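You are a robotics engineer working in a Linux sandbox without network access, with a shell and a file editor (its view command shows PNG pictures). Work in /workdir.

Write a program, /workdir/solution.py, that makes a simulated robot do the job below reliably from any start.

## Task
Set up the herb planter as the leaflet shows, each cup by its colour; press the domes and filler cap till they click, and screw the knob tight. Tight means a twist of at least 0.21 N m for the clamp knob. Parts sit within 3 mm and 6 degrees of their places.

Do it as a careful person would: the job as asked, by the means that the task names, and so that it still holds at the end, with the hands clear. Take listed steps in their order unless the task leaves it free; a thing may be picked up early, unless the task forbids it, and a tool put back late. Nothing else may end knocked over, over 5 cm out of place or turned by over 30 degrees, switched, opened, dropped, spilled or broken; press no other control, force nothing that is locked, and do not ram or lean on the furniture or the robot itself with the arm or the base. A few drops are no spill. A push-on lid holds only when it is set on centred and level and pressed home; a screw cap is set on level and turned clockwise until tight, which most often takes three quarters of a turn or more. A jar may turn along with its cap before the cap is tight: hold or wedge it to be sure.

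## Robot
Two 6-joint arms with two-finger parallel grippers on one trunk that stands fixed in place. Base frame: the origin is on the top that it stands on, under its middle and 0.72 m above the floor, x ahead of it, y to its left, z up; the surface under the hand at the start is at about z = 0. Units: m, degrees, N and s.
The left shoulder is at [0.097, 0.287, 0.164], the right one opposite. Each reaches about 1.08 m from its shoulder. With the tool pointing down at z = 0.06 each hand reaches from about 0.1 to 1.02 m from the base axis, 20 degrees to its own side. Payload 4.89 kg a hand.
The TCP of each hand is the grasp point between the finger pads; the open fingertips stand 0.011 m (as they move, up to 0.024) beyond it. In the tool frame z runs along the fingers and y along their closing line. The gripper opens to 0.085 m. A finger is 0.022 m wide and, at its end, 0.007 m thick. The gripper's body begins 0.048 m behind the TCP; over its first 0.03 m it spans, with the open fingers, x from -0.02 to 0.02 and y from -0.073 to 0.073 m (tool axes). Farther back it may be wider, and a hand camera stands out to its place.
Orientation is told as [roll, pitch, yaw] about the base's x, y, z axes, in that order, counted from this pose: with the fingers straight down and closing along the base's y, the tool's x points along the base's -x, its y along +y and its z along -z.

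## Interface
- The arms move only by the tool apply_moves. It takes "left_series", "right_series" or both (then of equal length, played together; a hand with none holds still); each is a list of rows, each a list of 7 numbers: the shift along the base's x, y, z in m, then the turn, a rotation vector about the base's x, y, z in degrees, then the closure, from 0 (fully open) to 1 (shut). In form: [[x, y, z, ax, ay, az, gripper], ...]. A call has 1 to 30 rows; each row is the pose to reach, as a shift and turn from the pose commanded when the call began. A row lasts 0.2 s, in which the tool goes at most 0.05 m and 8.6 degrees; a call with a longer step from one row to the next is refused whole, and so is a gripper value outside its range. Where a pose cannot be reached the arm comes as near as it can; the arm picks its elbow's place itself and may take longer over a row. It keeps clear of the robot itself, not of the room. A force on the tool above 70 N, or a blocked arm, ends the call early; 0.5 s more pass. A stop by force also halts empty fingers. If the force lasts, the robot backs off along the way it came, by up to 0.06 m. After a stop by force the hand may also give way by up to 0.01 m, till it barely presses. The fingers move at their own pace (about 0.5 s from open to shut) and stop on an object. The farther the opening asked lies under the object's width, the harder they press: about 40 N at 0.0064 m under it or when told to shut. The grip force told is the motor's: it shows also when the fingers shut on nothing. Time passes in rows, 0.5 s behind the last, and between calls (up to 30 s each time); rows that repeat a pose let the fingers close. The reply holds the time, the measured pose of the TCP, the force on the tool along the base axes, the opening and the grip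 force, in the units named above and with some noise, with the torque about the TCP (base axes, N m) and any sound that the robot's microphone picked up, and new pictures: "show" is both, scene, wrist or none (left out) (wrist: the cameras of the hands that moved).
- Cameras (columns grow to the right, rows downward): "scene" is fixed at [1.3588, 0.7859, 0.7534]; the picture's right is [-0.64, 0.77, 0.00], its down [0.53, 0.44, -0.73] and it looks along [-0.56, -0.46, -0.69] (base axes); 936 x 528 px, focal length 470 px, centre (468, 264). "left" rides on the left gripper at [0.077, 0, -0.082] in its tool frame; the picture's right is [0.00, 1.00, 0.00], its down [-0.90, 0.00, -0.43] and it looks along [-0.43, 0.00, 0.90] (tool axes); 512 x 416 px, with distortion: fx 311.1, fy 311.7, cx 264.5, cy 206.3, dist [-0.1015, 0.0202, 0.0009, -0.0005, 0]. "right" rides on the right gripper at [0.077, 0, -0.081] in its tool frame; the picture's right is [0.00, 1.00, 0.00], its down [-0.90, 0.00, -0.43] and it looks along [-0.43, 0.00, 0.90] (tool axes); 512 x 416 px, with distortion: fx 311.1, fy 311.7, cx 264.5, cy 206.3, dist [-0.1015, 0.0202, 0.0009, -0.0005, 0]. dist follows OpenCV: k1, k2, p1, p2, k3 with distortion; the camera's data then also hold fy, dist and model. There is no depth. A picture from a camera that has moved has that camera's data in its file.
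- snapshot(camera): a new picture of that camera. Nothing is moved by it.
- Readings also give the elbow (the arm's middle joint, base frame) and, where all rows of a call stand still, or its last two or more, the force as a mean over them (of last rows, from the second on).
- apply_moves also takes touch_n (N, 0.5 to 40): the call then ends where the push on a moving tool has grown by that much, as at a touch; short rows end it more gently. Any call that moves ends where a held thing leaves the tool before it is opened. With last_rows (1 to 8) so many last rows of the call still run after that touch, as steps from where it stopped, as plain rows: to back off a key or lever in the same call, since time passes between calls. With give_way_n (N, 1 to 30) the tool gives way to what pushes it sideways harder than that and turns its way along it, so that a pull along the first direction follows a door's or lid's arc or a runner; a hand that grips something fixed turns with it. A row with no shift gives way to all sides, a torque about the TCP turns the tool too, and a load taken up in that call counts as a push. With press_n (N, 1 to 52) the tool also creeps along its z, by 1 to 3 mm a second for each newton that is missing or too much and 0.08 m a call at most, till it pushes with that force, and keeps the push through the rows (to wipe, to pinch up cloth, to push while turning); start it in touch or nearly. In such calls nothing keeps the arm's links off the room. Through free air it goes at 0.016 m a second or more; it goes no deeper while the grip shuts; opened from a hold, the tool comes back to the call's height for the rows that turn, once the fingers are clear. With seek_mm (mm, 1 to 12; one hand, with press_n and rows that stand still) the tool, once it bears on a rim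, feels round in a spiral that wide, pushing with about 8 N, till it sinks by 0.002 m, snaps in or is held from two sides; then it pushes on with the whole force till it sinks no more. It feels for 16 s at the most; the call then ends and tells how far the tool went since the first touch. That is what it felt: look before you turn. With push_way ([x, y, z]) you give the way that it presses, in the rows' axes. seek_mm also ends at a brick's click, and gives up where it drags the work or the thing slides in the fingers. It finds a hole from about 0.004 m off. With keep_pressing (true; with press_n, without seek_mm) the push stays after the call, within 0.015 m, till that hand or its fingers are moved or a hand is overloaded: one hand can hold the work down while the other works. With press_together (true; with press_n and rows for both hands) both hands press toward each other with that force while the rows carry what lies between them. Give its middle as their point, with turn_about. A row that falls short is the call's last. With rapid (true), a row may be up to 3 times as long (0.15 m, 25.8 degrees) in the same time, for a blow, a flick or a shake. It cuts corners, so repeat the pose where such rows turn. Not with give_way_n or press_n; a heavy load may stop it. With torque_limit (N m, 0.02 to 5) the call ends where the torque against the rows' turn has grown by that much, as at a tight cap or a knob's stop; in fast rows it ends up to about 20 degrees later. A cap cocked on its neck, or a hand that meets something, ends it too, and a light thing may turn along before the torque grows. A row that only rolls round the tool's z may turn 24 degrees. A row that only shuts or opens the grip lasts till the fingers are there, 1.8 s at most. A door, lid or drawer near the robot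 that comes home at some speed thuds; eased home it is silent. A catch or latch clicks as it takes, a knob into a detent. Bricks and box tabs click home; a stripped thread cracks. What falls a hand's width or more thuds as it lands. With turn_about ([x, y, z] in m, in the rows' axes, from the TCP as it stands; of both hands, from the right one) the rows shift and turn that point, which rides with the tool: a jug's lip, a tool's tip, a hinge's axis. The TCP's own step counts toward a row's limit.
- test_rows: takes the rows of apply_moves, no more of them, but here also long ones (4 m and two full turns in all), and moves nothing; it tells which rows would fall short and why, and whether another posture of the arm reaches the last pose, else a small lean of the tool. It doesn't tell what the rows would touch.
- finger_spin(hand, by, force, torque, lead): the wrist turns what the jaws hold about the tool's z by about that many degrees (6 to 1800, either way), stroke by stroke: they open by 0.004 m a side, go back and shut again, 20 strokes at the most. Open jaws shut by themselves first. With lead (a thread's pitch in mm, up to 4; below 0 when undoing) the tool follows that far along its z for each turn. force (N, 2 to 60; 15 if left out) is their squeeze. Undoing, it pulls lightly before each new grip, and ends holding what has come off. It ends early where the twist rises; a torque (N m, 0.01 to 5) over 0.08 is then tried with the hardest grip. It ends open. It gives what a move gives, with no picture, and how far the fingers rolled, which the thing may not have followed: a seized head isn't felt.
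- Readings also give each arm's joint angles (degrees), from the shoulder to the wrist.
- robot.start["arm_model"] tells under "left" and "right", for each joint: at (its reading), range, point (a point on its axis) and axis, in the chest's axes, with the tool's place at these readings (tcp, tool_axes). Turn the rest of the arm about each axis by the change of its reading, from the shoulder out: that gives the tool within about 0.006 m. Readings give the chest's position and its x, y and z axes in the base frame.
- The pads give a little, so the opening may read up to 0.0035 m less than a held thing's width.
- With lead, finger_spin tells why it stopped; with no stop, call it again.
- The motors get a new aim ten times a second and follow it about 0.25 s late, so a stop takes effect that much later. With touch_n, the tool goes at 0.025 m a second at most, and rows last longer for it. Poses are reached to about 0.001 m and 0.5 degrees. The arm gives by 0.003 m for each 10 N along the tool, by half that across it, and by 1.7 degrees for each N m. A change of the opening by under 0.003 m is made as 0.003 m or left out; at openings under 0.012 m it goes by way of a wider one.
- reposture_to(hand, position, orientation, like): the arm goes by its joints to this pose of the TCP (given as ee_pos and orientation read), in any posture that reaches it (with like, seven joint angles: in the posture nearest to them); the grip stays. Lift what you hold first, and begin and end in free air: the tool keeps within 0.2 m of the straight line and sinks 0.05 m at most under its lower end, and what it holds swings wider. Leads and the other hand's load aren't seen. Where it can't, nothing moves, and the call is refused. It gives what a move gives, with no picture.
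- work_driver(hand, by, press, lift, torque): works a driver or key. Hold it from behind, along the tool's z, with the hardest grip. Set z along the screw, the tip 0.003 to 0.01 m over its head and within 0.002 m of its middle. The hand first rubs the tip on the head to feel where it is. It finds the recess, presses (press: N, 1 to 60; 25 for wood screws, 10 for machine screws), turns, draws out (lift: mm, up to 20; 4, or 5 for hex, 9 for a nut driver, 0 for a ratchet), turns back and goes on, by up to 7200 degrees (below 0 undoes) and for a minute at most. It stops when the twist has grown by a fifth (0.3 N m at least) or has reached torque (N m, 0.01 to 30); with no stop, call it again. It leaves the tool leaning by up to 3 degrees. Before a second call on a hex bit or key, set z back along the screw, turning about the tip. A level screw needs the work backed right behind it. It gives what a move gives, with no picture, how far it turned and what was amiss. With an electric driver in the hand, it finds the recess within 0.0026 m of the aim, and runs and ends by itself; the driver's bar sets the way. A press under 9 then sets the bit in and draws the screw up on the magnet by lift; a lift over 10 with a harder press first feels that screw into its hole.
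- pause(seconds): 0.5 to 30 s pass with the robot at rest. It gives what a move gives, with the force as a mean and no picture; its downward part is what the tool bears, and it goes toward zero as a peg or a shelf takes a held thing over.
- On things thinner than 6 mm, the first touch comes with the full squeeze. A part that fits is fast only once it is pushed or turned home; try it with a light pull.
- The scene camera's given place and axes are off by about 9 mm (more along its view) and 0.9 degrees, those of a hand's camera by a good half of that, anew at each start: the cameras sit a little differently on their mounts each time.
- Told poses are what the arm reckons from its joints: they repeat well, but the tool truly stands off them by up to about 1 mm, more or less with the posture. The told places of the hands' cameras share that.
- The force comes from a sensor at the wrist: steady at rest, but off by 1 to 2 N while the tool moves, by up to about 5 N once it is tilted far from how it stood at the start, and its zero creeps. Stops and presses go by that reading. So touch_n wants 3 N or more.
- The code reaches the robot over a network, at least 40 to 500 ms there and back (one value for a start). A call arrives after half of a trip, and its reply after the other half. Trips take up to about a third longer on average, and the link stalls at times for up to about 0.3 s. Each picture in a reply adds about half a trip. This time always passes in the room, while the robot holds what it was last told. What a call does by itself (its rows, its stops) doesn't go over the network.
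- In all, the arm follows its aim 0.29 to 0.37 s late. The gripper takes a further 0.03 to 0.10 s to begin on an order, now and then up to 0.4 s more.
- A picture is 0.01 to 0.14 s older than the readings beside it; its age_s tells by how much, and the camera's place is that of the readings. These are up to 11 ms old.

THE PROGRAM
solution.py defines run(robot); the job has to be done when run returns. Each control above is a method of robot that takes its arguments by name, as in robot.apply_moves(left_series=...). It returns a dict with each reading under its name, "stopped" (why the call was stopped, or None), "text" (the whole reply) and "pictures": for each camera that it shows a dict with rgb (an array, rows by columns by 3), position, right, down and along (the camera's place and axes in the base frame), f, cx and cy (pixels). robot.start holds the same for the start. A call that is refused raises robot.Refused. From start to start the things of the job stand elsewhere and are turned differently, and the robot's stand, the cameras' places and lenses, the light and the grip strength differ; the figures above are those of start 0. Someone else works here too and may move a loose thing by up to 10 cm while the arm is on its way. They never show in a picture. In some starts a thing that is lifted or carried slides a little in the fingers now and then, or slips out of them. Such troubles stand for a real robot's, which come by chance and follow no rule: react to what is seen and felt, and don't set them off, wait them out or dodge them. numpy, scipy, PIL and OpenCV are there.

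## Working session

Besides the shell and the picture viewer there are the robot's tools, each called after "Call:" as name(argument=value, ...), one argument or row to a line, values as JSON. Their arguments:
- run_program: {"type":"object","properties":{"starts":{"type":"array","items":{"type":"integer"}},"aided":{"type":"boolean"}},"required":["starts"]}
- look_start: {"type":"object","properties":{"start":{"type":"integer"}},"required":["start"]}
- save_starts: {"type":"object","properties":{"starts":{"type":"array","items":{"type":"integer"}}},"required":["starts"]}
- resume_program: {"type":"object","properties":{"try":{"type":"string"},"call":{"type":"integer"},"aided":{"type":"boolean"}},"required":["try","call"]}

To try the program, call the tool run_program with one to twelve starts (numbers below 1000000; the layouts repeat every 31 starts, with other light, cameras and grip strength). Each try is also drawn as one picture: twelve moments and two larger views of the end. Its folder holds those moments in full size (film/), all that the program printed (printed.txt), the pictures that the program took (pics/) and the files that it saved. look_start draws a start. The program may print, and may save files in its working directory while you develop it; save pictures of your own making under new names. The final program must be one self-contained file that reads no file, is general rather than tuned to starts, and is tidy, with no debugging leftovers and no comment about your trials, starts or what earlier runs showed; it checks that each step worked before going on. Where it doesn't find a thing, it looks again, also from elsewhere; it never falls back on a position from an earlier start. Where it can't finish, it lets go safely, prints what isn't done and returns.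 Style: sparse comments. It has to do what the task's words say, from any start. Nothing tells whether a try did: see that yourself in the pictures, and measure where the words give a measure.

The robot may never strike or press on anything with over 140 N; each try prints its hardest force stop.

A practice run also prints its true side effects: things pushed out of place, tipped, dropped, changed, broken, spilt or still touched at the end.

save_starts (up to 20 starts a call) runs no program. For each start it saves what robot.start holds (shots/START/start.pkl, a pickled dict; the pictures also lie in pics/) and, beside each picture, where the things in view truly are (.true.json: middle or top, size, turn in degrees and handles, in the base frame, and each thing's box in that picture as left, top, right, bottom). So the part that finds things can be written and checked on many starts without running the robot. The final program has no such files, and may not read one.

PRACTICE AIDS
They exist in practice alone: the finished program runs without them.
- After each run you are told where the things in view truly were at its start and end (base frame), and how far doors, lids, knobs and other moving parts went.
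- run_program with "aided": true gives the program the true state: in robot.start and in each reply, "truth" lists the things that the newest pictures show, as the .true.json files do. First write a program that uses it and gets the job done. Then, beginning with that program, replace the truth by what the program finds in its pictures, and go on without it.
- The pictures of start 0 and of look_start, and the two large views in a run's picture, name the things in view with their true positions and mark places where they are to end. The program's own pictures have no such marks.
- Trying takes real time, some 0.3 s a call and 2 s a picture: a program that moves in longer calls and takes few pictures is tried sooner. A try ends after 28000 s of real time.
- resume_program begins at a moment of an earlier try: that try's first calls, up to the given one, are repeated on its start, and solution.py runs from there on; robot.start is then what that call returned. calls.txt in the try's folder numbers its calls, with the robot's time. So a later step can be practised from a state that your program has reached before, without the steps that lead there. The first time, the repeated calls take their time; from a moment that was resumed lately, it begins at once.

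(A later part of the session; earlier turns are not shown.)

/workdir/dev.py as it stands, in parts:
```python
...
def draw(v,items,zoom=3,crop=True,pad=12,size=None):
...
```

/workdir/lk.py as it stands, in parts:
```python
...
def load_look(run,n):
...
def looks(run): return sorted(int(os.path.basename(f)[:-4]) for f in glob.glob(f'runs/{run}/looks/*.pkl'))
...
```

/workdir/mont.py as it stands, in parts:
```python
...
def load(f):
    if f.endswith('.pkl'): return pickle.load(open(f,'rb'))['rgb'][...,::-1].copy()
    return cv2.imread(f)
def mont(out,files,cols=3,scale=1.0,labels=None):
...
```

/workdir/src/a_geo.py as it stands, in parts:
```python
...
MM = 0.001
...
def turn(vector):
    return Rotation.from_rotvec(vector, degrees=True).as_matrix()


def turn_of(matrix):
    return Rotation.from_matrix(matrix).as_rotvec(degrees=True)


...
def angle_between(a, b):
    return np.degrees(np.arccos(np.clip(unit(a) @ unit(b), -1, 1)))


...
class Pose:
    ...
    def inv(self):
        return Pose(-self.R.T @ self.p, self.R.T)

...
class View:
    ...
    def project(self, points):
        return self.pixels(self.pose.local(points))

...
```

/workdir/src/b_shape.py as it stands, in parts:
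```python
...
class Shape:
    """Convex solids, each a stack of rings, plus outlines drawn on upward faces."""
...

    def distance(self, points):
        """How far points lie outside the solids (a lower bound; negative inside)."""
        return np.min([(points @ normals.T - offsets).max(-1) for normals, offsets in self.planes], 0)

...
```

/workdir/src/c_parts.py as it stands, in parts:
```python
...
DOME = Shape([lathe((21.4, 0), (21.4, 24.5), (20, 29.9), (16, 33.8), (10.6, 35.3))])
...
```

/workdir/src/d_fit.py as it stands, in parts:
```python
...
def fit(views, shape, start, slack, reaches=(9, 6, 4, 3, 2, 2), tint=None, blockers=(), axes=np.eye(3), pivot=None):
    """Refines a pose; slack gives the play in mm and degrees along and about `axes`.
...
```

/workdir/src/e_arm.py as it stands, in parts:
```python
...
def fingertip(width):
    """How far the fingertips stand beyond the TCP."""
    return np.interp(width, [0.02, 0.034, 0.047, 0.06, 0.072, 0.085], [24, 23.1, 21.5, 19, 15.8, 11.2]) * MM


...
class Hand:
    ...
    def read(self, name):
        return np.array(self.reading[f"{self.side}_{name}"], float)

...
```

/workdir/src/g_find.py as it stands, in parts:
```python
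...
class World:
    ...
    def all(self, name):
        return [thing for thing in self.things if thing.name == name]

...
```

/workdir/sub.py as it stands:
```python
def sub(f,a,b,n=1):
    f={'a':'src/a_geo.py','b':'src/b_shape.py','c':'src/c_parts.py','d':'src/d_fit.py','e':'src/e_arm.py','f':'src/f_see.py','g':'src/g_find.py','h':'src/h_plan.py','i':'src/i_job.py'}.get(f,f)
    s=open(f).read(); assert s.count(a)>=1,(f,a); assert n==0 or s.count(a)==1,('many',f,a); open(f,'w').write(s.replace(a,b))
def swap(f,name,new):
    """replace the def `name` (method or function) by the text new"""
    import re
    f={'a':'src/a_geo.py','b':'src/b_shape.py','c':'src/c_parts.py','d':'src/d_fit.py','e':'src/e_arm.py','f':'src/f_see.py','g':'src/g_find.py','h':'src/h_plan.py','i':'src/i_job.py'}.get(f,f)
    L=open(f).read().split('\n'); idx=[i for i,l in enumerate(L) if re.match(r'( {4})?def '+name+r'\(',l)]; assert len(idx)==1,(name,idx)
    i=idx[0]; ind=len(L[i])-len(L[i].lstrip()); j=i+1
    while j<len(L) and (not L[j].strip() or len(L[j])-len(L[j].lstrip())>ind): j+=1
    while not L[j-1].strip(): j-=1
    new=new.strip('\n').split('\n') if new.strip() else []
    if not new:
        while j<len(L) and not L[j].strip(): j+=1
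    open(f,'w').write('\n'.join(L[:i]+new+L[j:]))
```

Call:
run_program(
  starts=[26,22,13,0],
)

```text
start 26: the program ran to its end; ended at 697 s after 383 calls; force stops 0; side effects: none; picture: runs/012_start26/film.png
truly, at the start (base frame, m): planter tank middle [0.494, 0.333, 0.04], turned 40.0 degrees; water pump middle [0.67, 0.464, 0.037], turned -168.0 degrees; planter deck middle [0.204, 0.096, 0.023], turned -131.0 degrees; purple pod cup middle [0.817, 0.524, 0.036], turned 45.0 degrees; seed pellet middle [0.644, 0.143, 0.031], turned 96.0 degrees; yellow pod cup middle [0.72, 0.387, 0.036], turned 37.0 degrees; seed pellet middle [0.824, 0.423, 0.039], turned 45.0 degrees; orange pod cup middle [0.825, 0.696, 0.028], turned 138.0 degrees; seed pellet middle [0.871, 0.47, 0.039], turned 45.0 degrees; blue pod cup middle [0.77, 0.477, 0.036], turned 45.0 degrees; seed pellet middle [0.806, 0.253, 0.031], turned 12.0 degrees; level stick middle [0.738, 0.263, 0.007], turned 47.0 degrees; lamp post middle [0.415, 0.098, 0.108], turned 52.0 degrees; grow lamp middle [0.384, -0.015, 0.017], turned 52.0 degrees; clear dome middle [0.668, 0.206, 0.018], turned 34.0 degrees; clear dome middle [0.559, 0.525, 0.018], turned -103.0 degrees
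truly, at the end (base frame, m): planter tank middle [0.494, 0.333, 0.04], turned 40.0 degrees; planter deck middle [0.506, 0.32, 0.087], turned 40.0 degrees; purple pod cup middle [0.46, 0.239, 0.065], turned 26.0 degrees; seed pellet middle [0.419, 0.286, 0.072], turned 108.0 degrees; yellow pod cup middle [0.594, 0.352, 0.065], turned 32.0 degrees; seed pellet middle [0.552, 0.401, 0.072], turned 55.0 degrees; orange pod cup middle [0.552, 0.401, 0.065], turned 131.0 degrees; seed pellet middle [0.46, 0.239, 0.072], turned 25.0 degrees; blue pod cup middle [0.418, 0.287, 0.065], turned 26.0 degrees; seed pellet middle [0.594, 0.353, 0.072], turned 19.0 degrees; level stick middle [0.738, 0.263, 0.007], turned 47.0 degrees; lamp post middle [0.415, 0.098, 0.108], turned 52.0 degrees; grow lamp middle [0.384, -0.015, 0.017], turned 52.0 degrees; clear dome middle [0.71, 0.23, 0.018], turned 151.0 degrees; clear dome middle [0.737, 0.451, 0.026], turned 135.0 degrees; clear dome middle [0.418, 0.287, 0.104], turned -150.0 degrees
Not done: dome, dome, dome, stick, cap, post, lamp, knob

start 22: the program ran to its end; ended at 966 s after 494 calls; force stops 0; side effects: none; picture: runs/012_start22/film.png
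truly, at the start (base frame, m): planter tank middle [0.541, 0.384, 0.04], turned 54.0 degrees; water pump middle [0.679, 0.184, 0.029], turned 8.0 degrees; planter deck middle [0.333, 0.135, 0.023], turned 35.0 degrees; purple pod cup middle [0.852, 0.559, 0.036], turned 45.0 degrees; seed pellet middle [0.665, 0.312, 0.031], turned 152.0 degrees; yellow pod cup middle [0.619, 0.625, 0.028], turned 76.0 degrees; seed pellet middle [0.859, 0.459, 0.039], turned 45.0 degrees; orange pod cup middle [0.655, 0.722, 0.028], turned 113.0 degrees; seed pellet middle [0.906, 0.505, 0.039], turned 45.0 degrees; blue pod cup middle [0.806, 0.512, 0.036], turned 45.0 degrees; seed pellet middle [0.9, 0.755, 0.031], turned -17.0 degrees; level stick middle [0.718, 0.358, 0.007], turned 117.0 degrees; lamp post middle [0.485, 0.1, 0.108], turned 48.0 degrees; grow lamp middle [0.447, -0.011, 0.017], turned 48.0 degrees; clear dome middle [0.984, 0.433, 0.026], turned 77.0 degrees; clear dome middle [0.764, 0.23, 0.018], turned 86.0 degrees
truly, at the end (base frame, m): planter tank middle [0.541, 0.384, 0.04], turned 54.0 degrees; planter deck middle [0.556, 0.374, 0.087], turned 54.0 degrees; purple pod cup middle [0.53, 0.285, 0.065], turned 26.0 degrees; seed pellet middle [0.478, 0.322, 0.072], turned 145.0 degrees; yellow pod cup middle [0.634, 0.427, 0.065], turned 85.0 degrees; seed pellet middle [0.583, 0.465, 0.072], turned 48.0 degrees; orange pod cup middle [0.582, 0.464, 0.065], turned 77.0 degrees; seed pellet middle [0.633, 0.426, 0.072], turned 33.0 degrees; blue pod cup middle [0.479, 0.322, 0.065], turned 23.0 degrees; seed pellet middle [0.53, 0.285, 0.072], turned -87.0 degrees; level stick middle [0.736, 0.255, 0.007], turned -178.0 degrees; lamp post middle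 [0.485, 0.1, 0.108], turned 48.0 degrees; grow lamp middle [0.447, -0.011, 0.017], turned 48.0 degrees; clear dome middle [0.582, 0.464, 0.104], turned 99.0 degrees; clear dome middle [0.479, 0.322, 0.104], turned 93.0 degrees; clear dome middle [0.634, 0.427, 0.104], turned 93.0 degrees
Not done: stick, cap, post, lamp, knob

start 13: the program ran to its end; ended at 714 s after 360 calls; force stops 0; side effects: none; picture: runs/012_start13/film.png
truly, at the start (base frame, m): planter tank middle [0.566, 0.345, 0.04], turned 37.0 degrees; water pump middle [0.598, 0.126, 0.029], turned -36.0 degrees; planter deck middle [0.339, 0.039, 0.023], turned 55.0 degrees; purple pod cup middle [0.888, 0.524, 0.036], turned 45.0 degrees; seed pellet middle [0.689, 0.183, 0.031], turned -68.0 degrees; yellow pod cup middle [0.667, 0.678, 0.028], turned 23.0 degrees; seed pellet middle [0.895, 0.423, 0.039], turned 45.0 degrees; orange pod cup middle [0.929, 0.607, 0.036], turned 41.0 degrees; seed pellet middle [0.941, 0.47, 0.039], turned 45.0 degrees; blue pod cup middle [0.841, 0.477, 0.036], turned 45.0 degrees; seed pellet middle [1.105, 0.472, 0.031], turned 116.0 degrees; level stick middle [0.723, 0.314, 0.007], turned 134.0 degrees; lamp post middle [0.497, 0.076, 0.108], turned 54.0 degrees; grow lamp middle [0.471, -0.038, 0.017], turned 54.0 degrees; clear dome middle [0.997, 0.656, 0.018], turned 30.0 degrees; clear dome middle [0.779, 0.261, 0.018], turned 29.0 degrees
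truly, at the end (base frame, m): planter tank middle [0.567, 0.345, 0.04], turned 37.0 degrees; planter deck middle [0.579, 0.331, 0.087], turned 37.0 degrees; purple pod cup middle [0.528, 0.253, 0.065], turned -8.0 degrees; seed pellet middle [0.49, 0.304, 0.072], turned -49.0 degrees; yellow pod cup middle [0.668, 0.359, 0.065], turned 0.0 degrees; seed pellet middle [0.63, 0.409, 0.072], turned 51.0 degrees; orange pod cup middle [0.63, 0.409, 0.065], turned 5.0 degrees; seed pellet middle [0.667, 0.358, 0.072], turned 37.0 degrees; blue pod cup middle [0.489, 0.303, 0.065], turned 37.0 degrees; seed pellet middle [0.527, 0.253, 0.072], turned 109.0 degrees; level stick middle [0.723, 0.314, 0.007], turned 134.0 degrees; lamp post middle [0.497, 0.076, 0.108], turned 54.0 degrees; grow lamp middle [0.471, -0.038, 0.017], turned 54.0 degrees; clear dome middle [0.997, 0.656, 0.018], turned 30.0 degrees; clear dome middle [0.489, 0.303, 0.105], turned 37.0 degrees; clear dome middle [0.63, 0.409, 0.104], turned 28.0 degrees
Not done: dome, dome, stick, cap, post, lamp, knob

start 0: the program ran to its end; ended at 739 s after 404 calls; force stops 1, the hardest at 72 N; side effects: none; picture: runs/012_start0/film.png
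truly, at the start (base frame, m): planter tank middle [0.583, 0.348, 0.04], turned 46.0 degrees; water pump middle [1.01, 0.69, 0.029], turned -10.0 degrees; planter deck middle [0.365, 0.098, 0.023], turned 52.0 degrees; purple pod cup middle [0.888, 0.524, 0.036], turned 45.0 degrees; seed pellet middle [0.893, 0.307, 0.039], turned 89.0 degrees; yellow pod cup middle [0.782, 0.444, 0.036], turned -34.0 degrees; seed pellet middle [0.895, 0.423, 0.039], turned 45.0 degrees; orange pod cup middle [1.055, 0.546, 0.018], turned -41.0 degrees; seed pellet middle [0.941, 0.47, 0.039], turned 45.0 degrees; blue pod cup middle [0.841, 0.477, 0.036], turned 45.0 degrees; seed pellet middle [0.884, 0.243, 0.031], turned -64.0 degrees; level stick middle [0.876, 0.707, 0.007], turned -39.0 degrees; lamp post middle [0.502, 0.103, 0.108], turned 52.0 degrees; grow lamp middle [0.471, -0.01, 0.017], turned 52.0 degrees; clear dome middle [0.801, 0.313, 0.018], turned 103.0 degrees; clear dome middle [1.128, 0.564, 0.018], turned -163.0 degrees
truly, at the end (base frame, m): planter tank middle [0.583, 0.348, 0.04], turned 46.0 degrees; planter deck middle [0.596, 0.337, 0.087], turned 46.0 degrees; purple pod cup middle [0.557, 0.252, 0.065], turned 16.0 degrees; seed pellet middle [0.633, 0.423, 0.072], turned 101.0 degrees; yellow pod cup middle [0.68, 0.378, 0.065], turned -48.0 degrees; seed pellet middle [0.512, 0.295, 0.072], turned 30.0 degrees; orange pod cup middle [0.633, 0.422, 0.065], turned 69.0 degrees; blue pod cup middle [0.513, 0.296, 0.065], turned 30.0 degrees; seed pellet middle [0.68, 0.378, 0.072], turned -62.0 degrees; level stick middle [0.876, 0.707, 0.007], turned -39.0 degrees; lamp post middle [0.502, 0.103, 0.108], turned 52.0 degrees; grow lamp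 middle [0.471, -0.01, 0.017], turned 52.0 degrees; clear dome middle [0.513, 0.296, 0.104], turned 119.0 degrees; clear dome middle [1.128, 0.564, 0.018], turned -163.0 degrees; clear dome middle [0.709, 0.229, 0.018], turned 91.0 degrees; clear dome middle [0.784, 0.482, 0.026], turned -88.0 degrees
CRASH
```

```bash
cd /workdir && cat > lg.sh <<'E'
#!/bin/bash
# lg.sh run from_step [max lines]
awk -v k="$2" '/==== STEP/{ if ($5>=k) on=1 } on' /workdir/runs/$1/log.txt | cut -c1-${W:-170} | head -${3:-80}
E
chmod +x lg.sh; ./lg.sh 012_start26 10 70; echo; tail -12 runs/012_start0/log.txt
```

```text
224 398s ==== STEP 10 dome cpu 27
226 403s sight dome [0.3 0.2 0.1] tilt 0 score 0.71
228 406s sight dome [-0.2  0.2 -0. ] tilt 0 score 0.72
232 415s grip dome tilt 7 direct False w 38.4/42.8 [-0.4  0.3  0.1] [-0.3 -0.8  1. ]
233 416s resting [5]
235 419s hold dome [-0. -0. -0.] [-0. -0. -0.] 0.09 c0.09
235 419s hold dome [0.7 0.  0.9] [0.  0.2 0. ] 0.17 c0.19
235 419s hold search dome [-10.6  -0.2  -7.2] [  0.  -48.3   0. ] 0.15
235 419s MISHAP Mishap the dome has swung in the fingers
236 422s resting [5]
238 424s hold dome [-0. -0. -0.] [-0.  0. -0.] 0.14 c0.04
238 424s hold dome [-1.  -0.1 -1.8] [ 0.  -2.3  0. ] 0.38 c0.46
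238 424s hold search dome [-1.  -0.1 -1.8] [ 0.  -2.3  0. ] 0.32
240 428s stopped touch
240 428s aside dome [735.1 505.1   7.9] tilt 0 tool 58 [ 0.6  0.  10. ]
244 435s track dome 0.44 [(array([-0.1, -0.6,  0. ]), 0, 0.53)]
244 435s sight dome [-2.2  1.4 -0. ] tilt 0 score 0.44
246 439s sight dome [ 1.5 -1.1  0. ] tilt 0 score 0.54
249 447s grip dome tilt 0 direct True w 38.8/42.8 [ 0.  -0.4 -0.1] [-0.3  0.2  0.7]
252 452s hold dome [-0.  0.  0.] [ 0. -0.  0.] 0.15 c0.14
252 452s hold dome [ 0.5 -0.   0.7] [ 0.  0. -0.] 0.23 c0.20
252 452s hold search dome [-3.   0.  -0.4] [ -0.  -17.2   0. ] 0.27
252 452s anchor [0.6 0.9 0. ] -0.20 0.63
252 452s host blue [ 0.1  0.  -0. ] -0.00 0.66
252 452s MISHAP Mishap the dome has slid in the fingers
253 454s resting [5]
254 458s stopped stopped in row 14 (left hand): the held thing left the tool; the commanded pose is now the measured one
254 458s MISHAP Mishap the dome slipped out
262 470s look_for dome [(array([0.7, 0.2, 0. ]), np.float64(0.6463837213951413))]
264 474s sight dome [0.4 0.3 0. ] tilt 0 score 0.66
266 476s sight dome [ 0.1  0.4 -0. ] tilt 0 score 0.69
270 486s grip dome tilt 0 direct True w 39.1/42.8 [-0.2 -0.1  0.4] [-0.4  0.4  0.4]
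273 491s hold dome [-0.1 -0.  -0. ] [ 0. -0. -0.] 0.39 c0.14
273 491s hold dome [-0.3  0.   0. ] [ 0.  -0.5 -0. ] 0.40 c0.16
273 491s anchor [ 1.4 -0.1  0. ] 0.06 0.70
273 491s host blue [ 0.3 -0.4  0. ] -0.00 0.66
276 495s hold dome [0.2 0.  0. ] [-0.   0.1 -0. ] 0.51 c0.39
276 495s hold dome [0.2 0.1 0.4] [-0.   0.7 -0. ] 0.49 c0.39
276 495s anchor [0.1 0.1 0. ] -0.01 0.66
276 495s host blue [ 0.  -0.2  0. ] -0.00 0.65
281 502s stopped touch
281 502s down dome left 1.4 [ 0.3 -0.5] [0.5 0.  1.8]
282 505s heard: snap
282 505s press 28.0 left -2.9 heard: snap [-7.8  0.7 27.4]
285 508s confirm dome [ 0.6 -0.7  0.3] tilt 0.3 yaw 0.0 0.69
285 508s ==== STEP 11 dome cpu 33
287 512s track dome 0.40 [(array([-4. ,  8.6,  9.7]), 44, 0.53)]
287 512s sight dome [-4.   8.6  9.7] tilt 44 score 0.53
290 522s track dome 0.33 [(array([ 5. , -8.2, -9.7]), 0, 0.51)]
290 522s sight dome [ 5.  -8.2 -9.7] tilt 0 score 0.51
292 525s sight dome [ 0.1 -0.2 -0. ] tilt 0 score 0.71
295 534s grip dome tilt 0 direct True w 39.1/42.8 [-0.   0.6  1. ] [-0.3  0.2  0.6]
298 538s hold dome [-0.1 -0.  -0. ] [ 0. -0. -0.] 0.28 c0.17
298 538s hold dome [-0.1  0.  -0.1] [-0.  -0.3 -0. ] 0.30 c0.18
298 538s hold search dome [-3.  -0.   1.1] [  0.  -17.7  -0. ] 0.36
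298 538s anchor [-0.1  1.1  0. ] -0.05 0.67
298 538s host orange [ 0.2 -0.3 -0. ] -0.00 0.67
298 538s MISHAP Mishap the dome has slid in the fingers
299 541s resting [5]
301 544s hold dome [-0.2  0.  -0. ] [-0.  -0.2 -0. ] 0.35 c0.66
301 544s hold dome [-0.5  0.   0.1] [-0.  -0.1 -0. ] 0.37 c0.68
301 544s hold search dome [-0.2  0.  -0. ] [-0.  -0.2 -0. ] 0.35
303 548s stopped touch
303 548s aside dome [710.1 230.1   0. ] tilt 0 tool 18 [ 0.2 -0.3  3.7]
307 555s sight dome [ 0.7 -0.5  0.6] tilt 0 score 0.54
309 558s sight dome [-1.3  0.2 -0.5] tilt 0 score 0.62
313 567s grip dome tilt 15 direct False w 39.4/42.8 [ 0.6 -0.7  0.1] [0.3 0.4 0.8]
314 568s resting [15]
316 573s hold dome [-0. -0. -0.] [-0. -0.  0.] 0.24 c0.19
316 573s hold dome [-1.7  0.1 -0.5] [-0.  -0.7  0. ] 0.28 c0.18

    ~~~~~~~~~~~~~^^^^^^^^^^^^^^^^^^^^^^^^^^
  File "solution.py", line 1470, in look_for
    self.check_large(views, world.centre, 1)
    ~~~~~~~~~~~~~~~~^^^^^^^^^^^^^^^^^^^^^^^^
  File "solution.py", line 1479, in check_large
    if thing and thing.shape.distance(thing.pose.local(point)) < radius and self.world.well_seen(thing, views):
                                      ~~~~~~~~~~~~~~~~^^^^^^^
  File "solution.py", line 76, in local
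    return (np.asarray(points, float) - self.p) @ self.R
            ~~~~~~~~~~~~~~~~~~~~~~~~~~^~~~~~~~
ValueError: operands could not be broadcast together with shapes (2,) (3,) 
404 739s END cpu 49
```

```bash
cd /workdir && python lk.py 1.0 3 012_start26:235,238,252,273,276,298,301,316,285:dome
```

```text
(no output)
```

View /workdir/v/m.png

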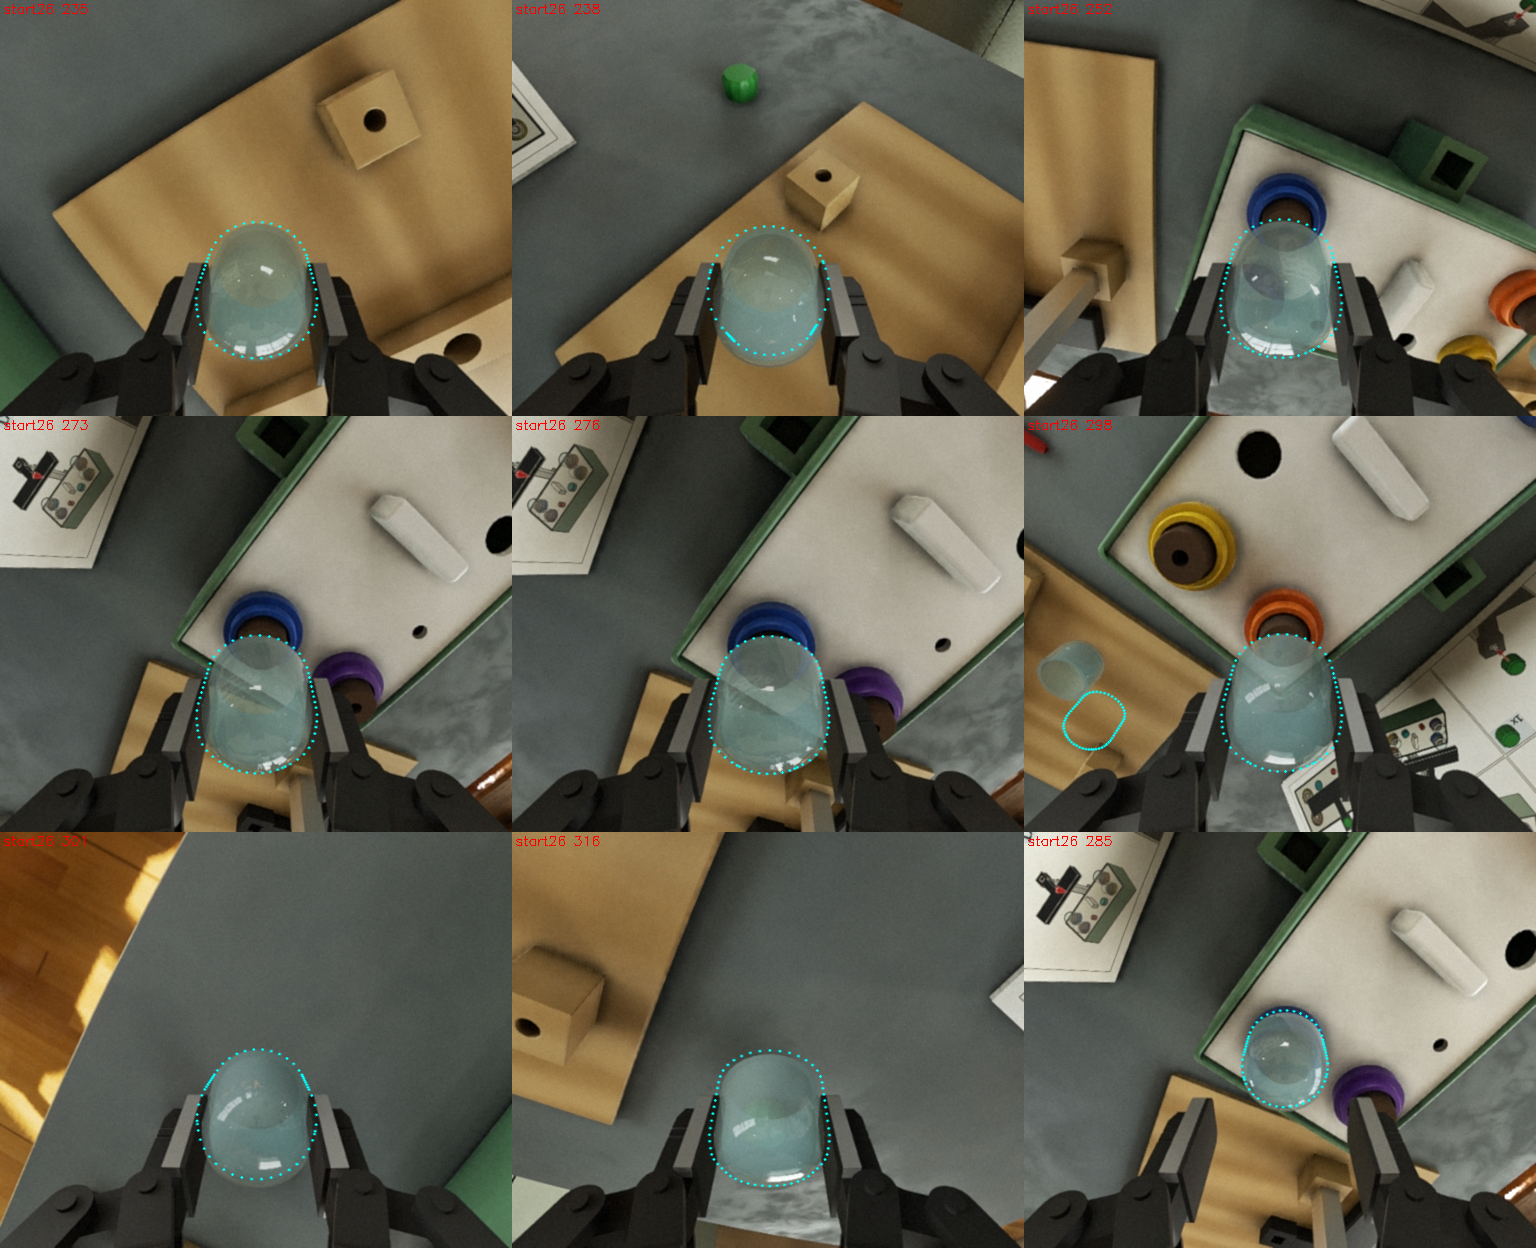

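```bash
cd /workdir && python - <<'E'
from sub import *
sub('b','''    def distance(self, points):''','''    def squeezed(self, line, share):
        return Shape([[ring - np.outer(ring @ line, line) * (1 - share) for ring in rings] for rings in self.solids])

    def distance(self, points):''')
E
cat > v/t.py <<'E'
exec(open('/workdir/lk.py').read().split("if __name__")[0])
np.set_printoptions(precision=1)
for run in ('012_start26','012_start22','012_start13','012_start0'):
  prev=False
  for n in looks(run):
    try: v,W,T,held=load_look(run,n)
    except Exception as e: continue
    first=held and not prev; prev=bool(held)
    if not(first and held[0].name=='dome'): continue
    w=pickle.load(open(f'runs/{run}/looks/{n:03d}.pkl','rb'))['w']; t,hold=held; out=[]
    piv=T([0,0,fingertip(w)-.01])
    for share,tint in ((1,'glass'),(w/.0428,'glass'),(w/.0428,None)):
        sh=DOME.squeezed(hold.R[1],share)
        pose,sc=fit([v],sh,T@hold,[1,.7,1,.4,2.5,.5],(5,4,3,2,2),tint,axes=T.R,pivot=piv)
        out+=['|',((T.inv@pose).p-hold.p)/MM,round(turn_of((T.inv@pose).R@hold.R.T)[1],1),f'{sc:.2f}']
    best=max((fit([v],sh,Pose(piv,turn(s*T.R[:,1]))@Pose(-piv)@T@hold,[4,1,4,1,9,.5],(20,14,9,6,4,3,2),None,axes=T.R,pivot=piv) for s in (0,20,-20,45,-45,70,-70)),key=lambda f:f[1])
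    print(run[-7:],n,f'{w/MM:.1f}',*out,'||',round(turn_of((T.inv@best[0]).R@hold.R.T)[1]),f'{best[1]:.2f}')
E
python v/t.py
```

```text
start26 235 38.4 | [-0. -0. -0.] -0.0 0.10 | [-0. -0. -0.] -0.0 0.18 | [-0.2 -0.  -0.1] -0.2 0.38 || 0 0.70
start26 252 38.8 | [-0.  0.  0.] -0.0 0.15 | [-0.3 -0.  -0.1] -0.2 0.35 | [-0.4  0.  -0.2] -0.2 0.49 || -1 0.54
start26 273 39.1 | [-0.2  0.  -0. ] -0.2 0.40 | [ 0.1  0.  -0.1] 0.2 0.46 | [ 0.1  0.  -0.2] 0.2 0.53 || 1 0.66
start26 298 39.1 | [-0.1 -0.  -0. ] -0.1 0.34 | [ 0.1 -0.  -0. ] 0.2 0.45 | [ 0.1 -0.  -0.1] 0.2 0.51 || 1 0.58
start26 316 39.4 | [-0.1 -0.  -0.1] -0.1 0.24 | [-0.2  0.  -0.1] -0.2 0.28 | [-0.2  0.  -0.1] -0.2 0.31 || 2 0.52
start26 333 38.4 | [-0.  0. -0.] 0.0 0.43 | [ 0.3 -0.1 -0. ] 0.4 0.37 | [ 0.4 -0.  -0.2] 0.5 0.39 || 2 0.61
start26 375 39.4 | [-0.3 -0.  -0.1] -0.1 0.31 | [-0.2  0.  -0.1] -0.0 0.23 | [-0.1  0.  -0.1] -0.0 0.31 || 19 0.48
start22 242 39.1 | [-0.1  0.   0. ] -0.1 0.36 | [0.1 0.1 0. ] 0.2 0.56 | [ 0.2  0.1 -0. ] 0.2 0.66 || 1 0.70
start22 261 39.7 | [-0. -0. -0.] -0.0 0.16 | [-0.  0. -0.] -0.0 0.19 | [-0.1  0.  -0.1] -0.1 0.26 || 46 0.38
start22 276 38.7 | [0.1 0.  0.1] 0.0 0.15 | [ 0.1 -0.   0.1] 0.0 0.31 | [ 0.1 -0.   0.1] -0.0 0.35 || -1 0.59
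start22 299 38.7 | [-0.1  0.  -0. ] -0.1 0.28 | [ 0.  0. -0.] 0.0 0.43 | [-0.  0. -0.] -0.1 0.49 || -1 0.53
start22 315 39.7 | [-0.2 -0.   0.1] -0.2 0.45 | [-0.2  0.2 -0. ] -0.2 0.60 | [-0.1  0.2 -0. ] -0.1 0.62 || 0 0.63
start22 335 39.1 | [0.1 0.  0.1] 0.1 0.12 | [-0.1 -0.  -0.1] -0.0 0.09 | [-0.  -0.1 -0. ] -0.0 0.11 || 21 0.43
start22 352 39.7 | [-0.4 -0.  -0.1] -0.3 0.37 | [-0.3 -0.  -0.1] -0.3 0.51 | [-0.3 -0.  -0.1] -0.2 0.57 || 0 0.57
start13 257 38.4 | [-0.2 -0.  -0. ] -0.2 0.31 | [-0.5  0.  -0.2] -0.4 0.51 | [-0.4  0.  -0.2] -0.3 0.53 || 0 0.52
start13 299 39.7 | [0. 0. 0.] 0.0 0.28 | [0.  0.  0.1] 0.0 0.24 | [-0.1 -0.  -0.1] -0.1 0.26 || -1 0.63
start13 320 39.0 | [-0.  0. -0.] -0.0 0.24 | [-0.1 -0.   0. ] -0.1 0.36 | [-0.  -0.1 -0. ] -0.1 0.47 || 0 0.63
_start0 302 39.3 | [-0.1 -0.1  0.2] -0.2 0.32 | [0.1 0.2 0.1] 0.1 0.56 | [0.1 0.2 0.1] 0.1 0.59 || 0 0.62
_start0 341 39.3 | [ 0.1 -0.1  0.2] 0.0 0.40 | [0.1 0.2 0. ] 0.1 0.49 | [0.1 0.3 0. ] 0.1 0.52 || 0 0.57
_start0 361 38.9 | [ 0. -0.  0.] -0.0 0.03 | [-0. -0. -0.] -0.0 0.05 | [-0. -0. -0.] -0.0 0.06 || 47 0.27
```

```bash
cd /workdir && grep -h "MISHAP\|stopped s\|seek\|leaflet\|make_way\|press\|down dome" runs/012_start22/log.txt | cut -c1-150 | head -50; echo; ./lg.sh 012_start22 14 40
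```

```text
247 453s down dome left 1.6 [ 0.2 -0.3] [-0.4  0.7  0.9]
248 455s press 28.0 left -0.4 heard: snap [-6.7  0.6 26.5]
284 523s down dome left 7.2 [0.8 0.8] [0.  1.5 0.3]
285 526s press 28.0 left 4.1  [-2.7  2.8 28.9]
286 528s press 40 left -10.3 heard: snap [-7. -1. 38.]
321 593s down dome left 1.5 [0.4 0.3] [-1.1  0.5  1. ]
322 596s press 28.0 left -4.2 heard: snap [-4.6  0.  25.7]
335 622s MISHAP Mishap the dome has swung in the fingers
358 665s down dome left 6.0 [0.2 0.2] [-0.7  1.9 -0.2]
359 668s press 28.0 left -3.2 heard: snap [-3.8 -0.5 27.9]
377 701s MISHAP Mishap the planter isn't where it was
399 746s MISHAP Mishap the planter isn't where it was

362 671s ==== STEP 14 stick cpu 38
364 675s sight stick [-0.1  0.1 -0. ] tilt 84 score 0.83
366 678s sight stick [-0.4  0.1  0. ] tilt 84 score 0.82
369 686s grip stick tilt 39 direct True w 17.0/17.4 [-0.4 -0.6  0.1] [-0.2  1.5  0. ]
372 692s hold stick [ 0.3  0.1 -0.2] [-0.   0.3  0. ] 0.66 c0.84
372 692s hold stick [0.1 0.1 0.6] [-0.  -0.4  0. ] 0.67 c0.84
372 692s anchor [ 0.2  0.  -0. ] -0.01 0.22
375 698s hold stick [-0.   0.3  0.1] [-0.  -0.1  0.1] 0.73 c0.87
375 698s hold stick [-0.2  0.4  0.5] [-0.   0.1  0. ] 0.76 c0.88
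377 701s hold stick [0.1 0.3 0. ] [-0.1  0.   0.1] 0.69 c0.81
377 701s hold stick [0.  0.4 0.7] [-0.2  0.7  0. ] 0.79 c0.82
377 701s track deck 0.41 [(array([ 1.4, -0. ,  0.6]), 0, 0.71)]
377 701s MISHAP Mishap the planter isn't where it was
378 704s resting [51]
380 709s hold stick [-0.1 -0.5 -0.3] [ 0.1  0.2 -0.2] 0.82 c0.80
380 709s hold stick [ 0.  -0.6 -0.7] [ 0.3  0.4 -0.1] 0.85 c0.81
382 714s stopped touch
382 714s aside stick [710.  221.7   3.6] tilt 84 tool 38 [-0.3  0.  -1. ]
386 720s sight stick [ 0.5 -0.6  1. ] tilt 84 score 0.85
388 723s sight stick [-0.4  0.2  0. ] tilt 84 score 0.85
391 731s grip stick tilt 31 direct True w 17.0/17.4 [ 0.2 -0.2  0.6] [-1.   2.3  0.5]
394 737s hold stick [-0.  0.  0.] [0. 0. 0.] 0.00 c0.00
394 737s hold stick [-0.  0.  0.] [0. 0. 0.] 0.00 c0.00
394 737s hold search stick [-0.  0.  0.] [0. 0. 0.] 0.00
394 737s anchor [0.1 0.1 0. ] 0.02 0.24
397 743s hold stick [ 0.1  0.3 -0.1] [-0.   0.1  0.1] 0.76 c0.67
397 743s hold stick [ 0.1  0.3 -0.2] [-0.   0.8  0. ] 0.77 c0.66
399 746s hold stick [-0.2  0.2  0.3] [-0.  -0.3  0.1] 0.71 c0.62
399 746s hold stick [-0.3  0.2  0.5] [-0.1  0.5  0. ] 0.71 c0.61
399 746s track deck 0.19 [(array([-0.1, -0. ,  1.3]), 0, 0.7)]
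399 746s MISHAP Mishap the planter isn't where it was
400 749s resting [151]
402 756s hold stick [-0.4 -0.4  0.1] [ 0.1 -0.2 -0.1] 0.75 c0.68
402 756s hold stick [-0.3 -0.5 -0.1] [ 0.2  1.  -0.1] 0.80 c0.66
404 760s stopped touch
404 760s aside stick [735.  221.7   3.6] tilt 84 tool 32 [ 0.1  0.6 -0.1]
408 767s sight stick [ 0.5 -0.7  0.1] tilt 84 score 0.86
410 773s sight stick [-0.5  0.1  0. ] tilt 84 score 0.84
413 784s grip stick tilt 32 direct False w 17.0/17.4 [0.1 0.2 0.7] [-2.2  1.6 -0.2]
414 785s resting [151]
```

```bash
cd /workdir && python lk.py 1.0 3 012_start22:372,394:stick,deck,dome 012_start22:335,261:dome 012_start0:361:dome 012_start26:375:dome
```

```text
(no output)
```

View /workdir/v/m.png

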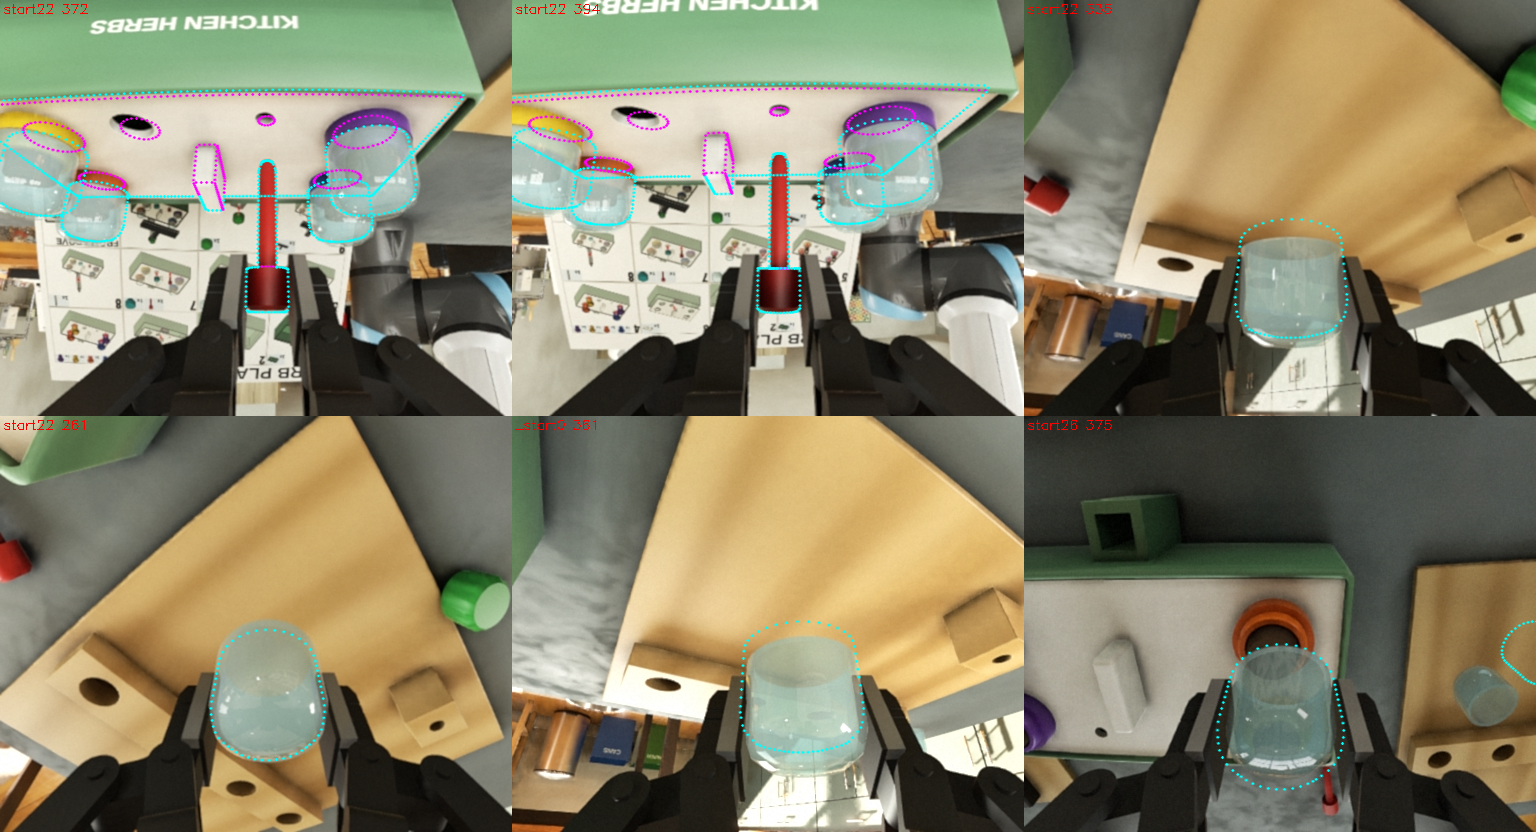

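```bash
cd /workdir && sel(){ awk -v a=$2 -v b=$3 '$1>=a && $1<=b' runs/$1/log.txt | cut -c1-150; echo; }; sel 012_start22 250 268; sel 012_start22 324 345; sel 012_start0 350 404 | head -40; sel 012_start26 360 383
```

```text
251 459s confirm dome [-0.1 -0.2  0. ] tilt 0.0 yaw 0.0 0.67
251 459s ==== STEP 11 dome cpu 27
253 464s track dome 0.36 [(array([ 9.9, -3.8, -6.4]), 0, 0.53)]
253 464s sight dome [ 9.9 -3.8 -6.4] tilt 0 score 0.53
255 469s track dome 0.46 [(array([62. , 75.4,  3.8]), 90, 0.51)]
255 469s sight dome [-0.6 -0.3  0. ] tilt 0 score 0.46
258 478s grip dome tilt 7 direct False w 39.7/42.8 [-0.3 -0.2  0.7] [-1.   1.1  1.9]
259 479s resting [5]
261 483s hold dome [-0. -0. -0.] [ 0. -0. -0.] 0.15 c0.15
261 483s hold dome [-0.4 -0.1 -0.8] [ 0.   0.4 -0. ] 0.30 c0.15
261 483s hold search dome [-0.4 -0.1 -0.8] [ 0.   0.4 -0. ] 0.24
263 488s stopped touch
263 488s aside dome [760.  504.9   7.8] tilt 0 tool 8 [ 0.3 -0.2 -7. ]
267 494s track dome 0.07 [(array([-12. ,  -3.7,   6.4]), 1, 0.41)]
267 494s sight dome [-12.   -3.7   6.4] tilt 1 score 0.41

325 600s confirm dome [-0.1 -0.3  0. ] tilt 0.1 yaw 0.0 0.56
325 600s ==== STEP 13 dome cpu 35
327 604s sight dome [-1.1  1.7 -0. ] tilt 0 score 0.70
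329 608s sight dome [-0.  -0.2 -0. ] tilt 0 score 0.66
332 616s grip dome tilt 30 direct False w 39.1/42.8 [ 0.2 -0.7  0.6] [-0.5  2.1  1.7]
333 618s resting [5]
335 622s hold dome [0. 0. 0.] [-0.  0.  0.] 0.13 c0.13
335 622s hold dome [-1.6 -0.  -2.1] [ 0.  -0.3 -0. ] 0.27 c0.08
335 622s hold search dome [  5.8   0.1 -10.1] [ 0.  17.9  0. ] 0.27
335 622s MISHAP Mishap the dome has swung in the fingers
336 625s resting [5]
338 629s hold dome [-0.  0. -0.] [ 0.  0. -0.] 0.11 c0.05
338 629s hold dome [0.9 0.  1.3] [-0.  -1.9  0. ] 0.21 c0.23
338 629s hold search dome [0.9 0.  1.3] [-0.  -1.9  0. ] 0.15
340 633s stopped touch
340 633s aside dome [735.  304.9   0. ] tilt 0 tool 46 [ 0.4 -0.5 -1.4]
344 639s sight dome [0.8 3.2 1.4] tilt 0 score 0.76

351 640s confirm dome [0.2 0.3 0.1] tilt 0.2 yaw -0.0 0.67
351 640s ==== STEP 11 dome cpu 42
353 646s sight dome [ 1.4  0.  -0. ] tilt 0 score 0.50
355 649s sight dome [ 0.5  0.2 -0. ] tilt 0 score 0.56
358 657s grip dome tilt 30 direct False w 38.9/42.8 [-0.9 -0.1  1.1] [0.7 1.5 1.8]
359 658s resting [5]
361 662s hold dome [ 0. -0.  0.] [ 0. -0. -0.] 0.03 c0.00
361 662s hold dome [ 0.  -0.   0.2] [ 0.  -0.1 -0. ] 0.03 c0.00
361 662s hold search dome [-0.   0.  -9.9] [-0.   0.6  0. ] 0.16
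363 666s stopped touch
363 666s aside dome [784.9 480.2   7.7] tilt 0 tool 31 [-0.1  0.1  1.1]
367 672s track dome 0.26 [(array([-2.5,  3.3,  3.8]), 18, 0.28)]
367 672s sight dome [-2.5  2.3 -1.1] tilt 0 score 0.26
369 676s track dome 0.23 []
369 676s MISHAP Mishap the dome is gone
376 688s look_for dome [(array([0.8, 0.5, 0. ]), np.float64(0.3335921251828501))]
404 739s END cpu 49

361 650s hold dome [-0.  0.  0.] [-0.  0.  0.] 0.51 c0.64
361 650s hold dome [0.2 0.  0.3] [-0.   2.2  0. ] 0.54 c0.65
363 654s stopped touch
363 654s aside dome [685.1 630.1   0. ] tilt 0 tool 1 [-0.4 -0.3 -1.7]
367 662s track dome 0.19 [(array([-5.6, -3.1, -0.1]), 19, 0.46)]
367 662s sight dome [-5.6 -3.1 -0.1] tilt 19 score 0.46
369 665s track dome 0.36 [(array([2. , 3.5, 0.1]), 90, 0.26)]
369 665s sight dome [-0.1  0.2 -0.1] tilt 18 score 0.36
372 674s grip dome tilt 18 direct True w 39.4/42.8 [-0.6  0.4  0.7] [0.  2.2 0.6]
375 680s hold dome [-0.2 -0.  -0.1] [ 0.  -0.1  0. ] 0.27 c0.12
375 680s hold dome [-0.2 -0.  -0.4] [0.  0.6 0. ] 0.33 c0.17
375 680s hold search dome [-18.   -0.   -2.2] [  0.  -72.2  -0. ] 0.34
375 680s anchor [ 0.3 -0.4  0. ] -0.31 0.30
375 680s host orange [-0.   0.1 -0. ] 0.00 0.15
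375 680s MISHAP Mishap the dome has slid in the fingers
376 682s resting [139]
378 685s hold dome [0. 0. 0.] [-0.  0.  0.] 0.44 c0.47
378 685s hold dome [ 0.   0.1 -0.2] [-0.  -0.4  0. ] 0.43 c0.47
380 690s stopped touch
380 690s aside dome [727.8 230.1  21.4] tilt 90 tool 18 [-0.1  0.6 -9.5]
383 697s END cpu 44
```

```bash
cd /workdir && cat > v/t.py <<'E'
exec(open('/workdir/lk.py').read().split("if __name__")[0])
np.set_printoptions(precision=1)
ims=[]
for run,ns in (('012_start22',(327,329,335,338)),('012_start0',(353,355,361,367)),('012_start22',(253,255,267,269))):
  for n in ns:
    v,W,T,held=load_look(run,n)
    nxt=[k for k in looks(run) if k>n][0]; W2=load_look(run,nxt)[1]
    t=held[0] if held else min([t for t in W.all('dome') if not t.home],key=lambda t:np.linalg.norm(v.project(t.middle)-v.centre))
    print(run,n,t.pose.p/MM,round(t.pose.tilt),'tool',T.p/MM,round(angle_between(T.axis,-Z)))
    ims.append(draw(v,[(t.shape,t.pose)],size=380,pad=25))
mont('v/m.png',ims,4,1)
E
python v/t.py
```

```text
012_start22 327 [1064.5  504.5    0. ] 0 tool [993.9 453.7 193.5] 15
012_start22 329 [1063.4  506.2    0. ] 0 tool [1015.7  494.2  100.5] 30
012_start22 335 [760.6 505.3  47.4] 0 tool [751.5 507.7  79. ] 30
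012_start22 338 [735.1 304.5  39.2] 0 tool [733.4 297.7  64. ] 48
012_start0 353 [1077.6  428.8    0. ] 0 tool [990.1 395.2 189.4] 15
012_start0 355 [1079.   428.9    0. ] 0 tool [1034.   429.3  102.9] 30
012_start0 361 [785.7 479.9  47.2] 0 tool [780.4 481.3  81.4] 30
012_start0 367 [784.9 480.2   8.8] 0 tool [805.4 527.4 216. ] 15
012_start22 253 [984.9 433.2   6.3] 2 tool [855.9 465.6 167.2] 30
012_start22 255 [994.9 430.1  -0. ] 0 tool [982.6 432.  112.1] 7
012_start22 267 [760.3 504.7   0.7] 0 tool [775.2 473.3 211.8] 15
012_start22 269 [748.5 501.1   7.1] 1 tool [746.4 500.8 120.2] 1
```

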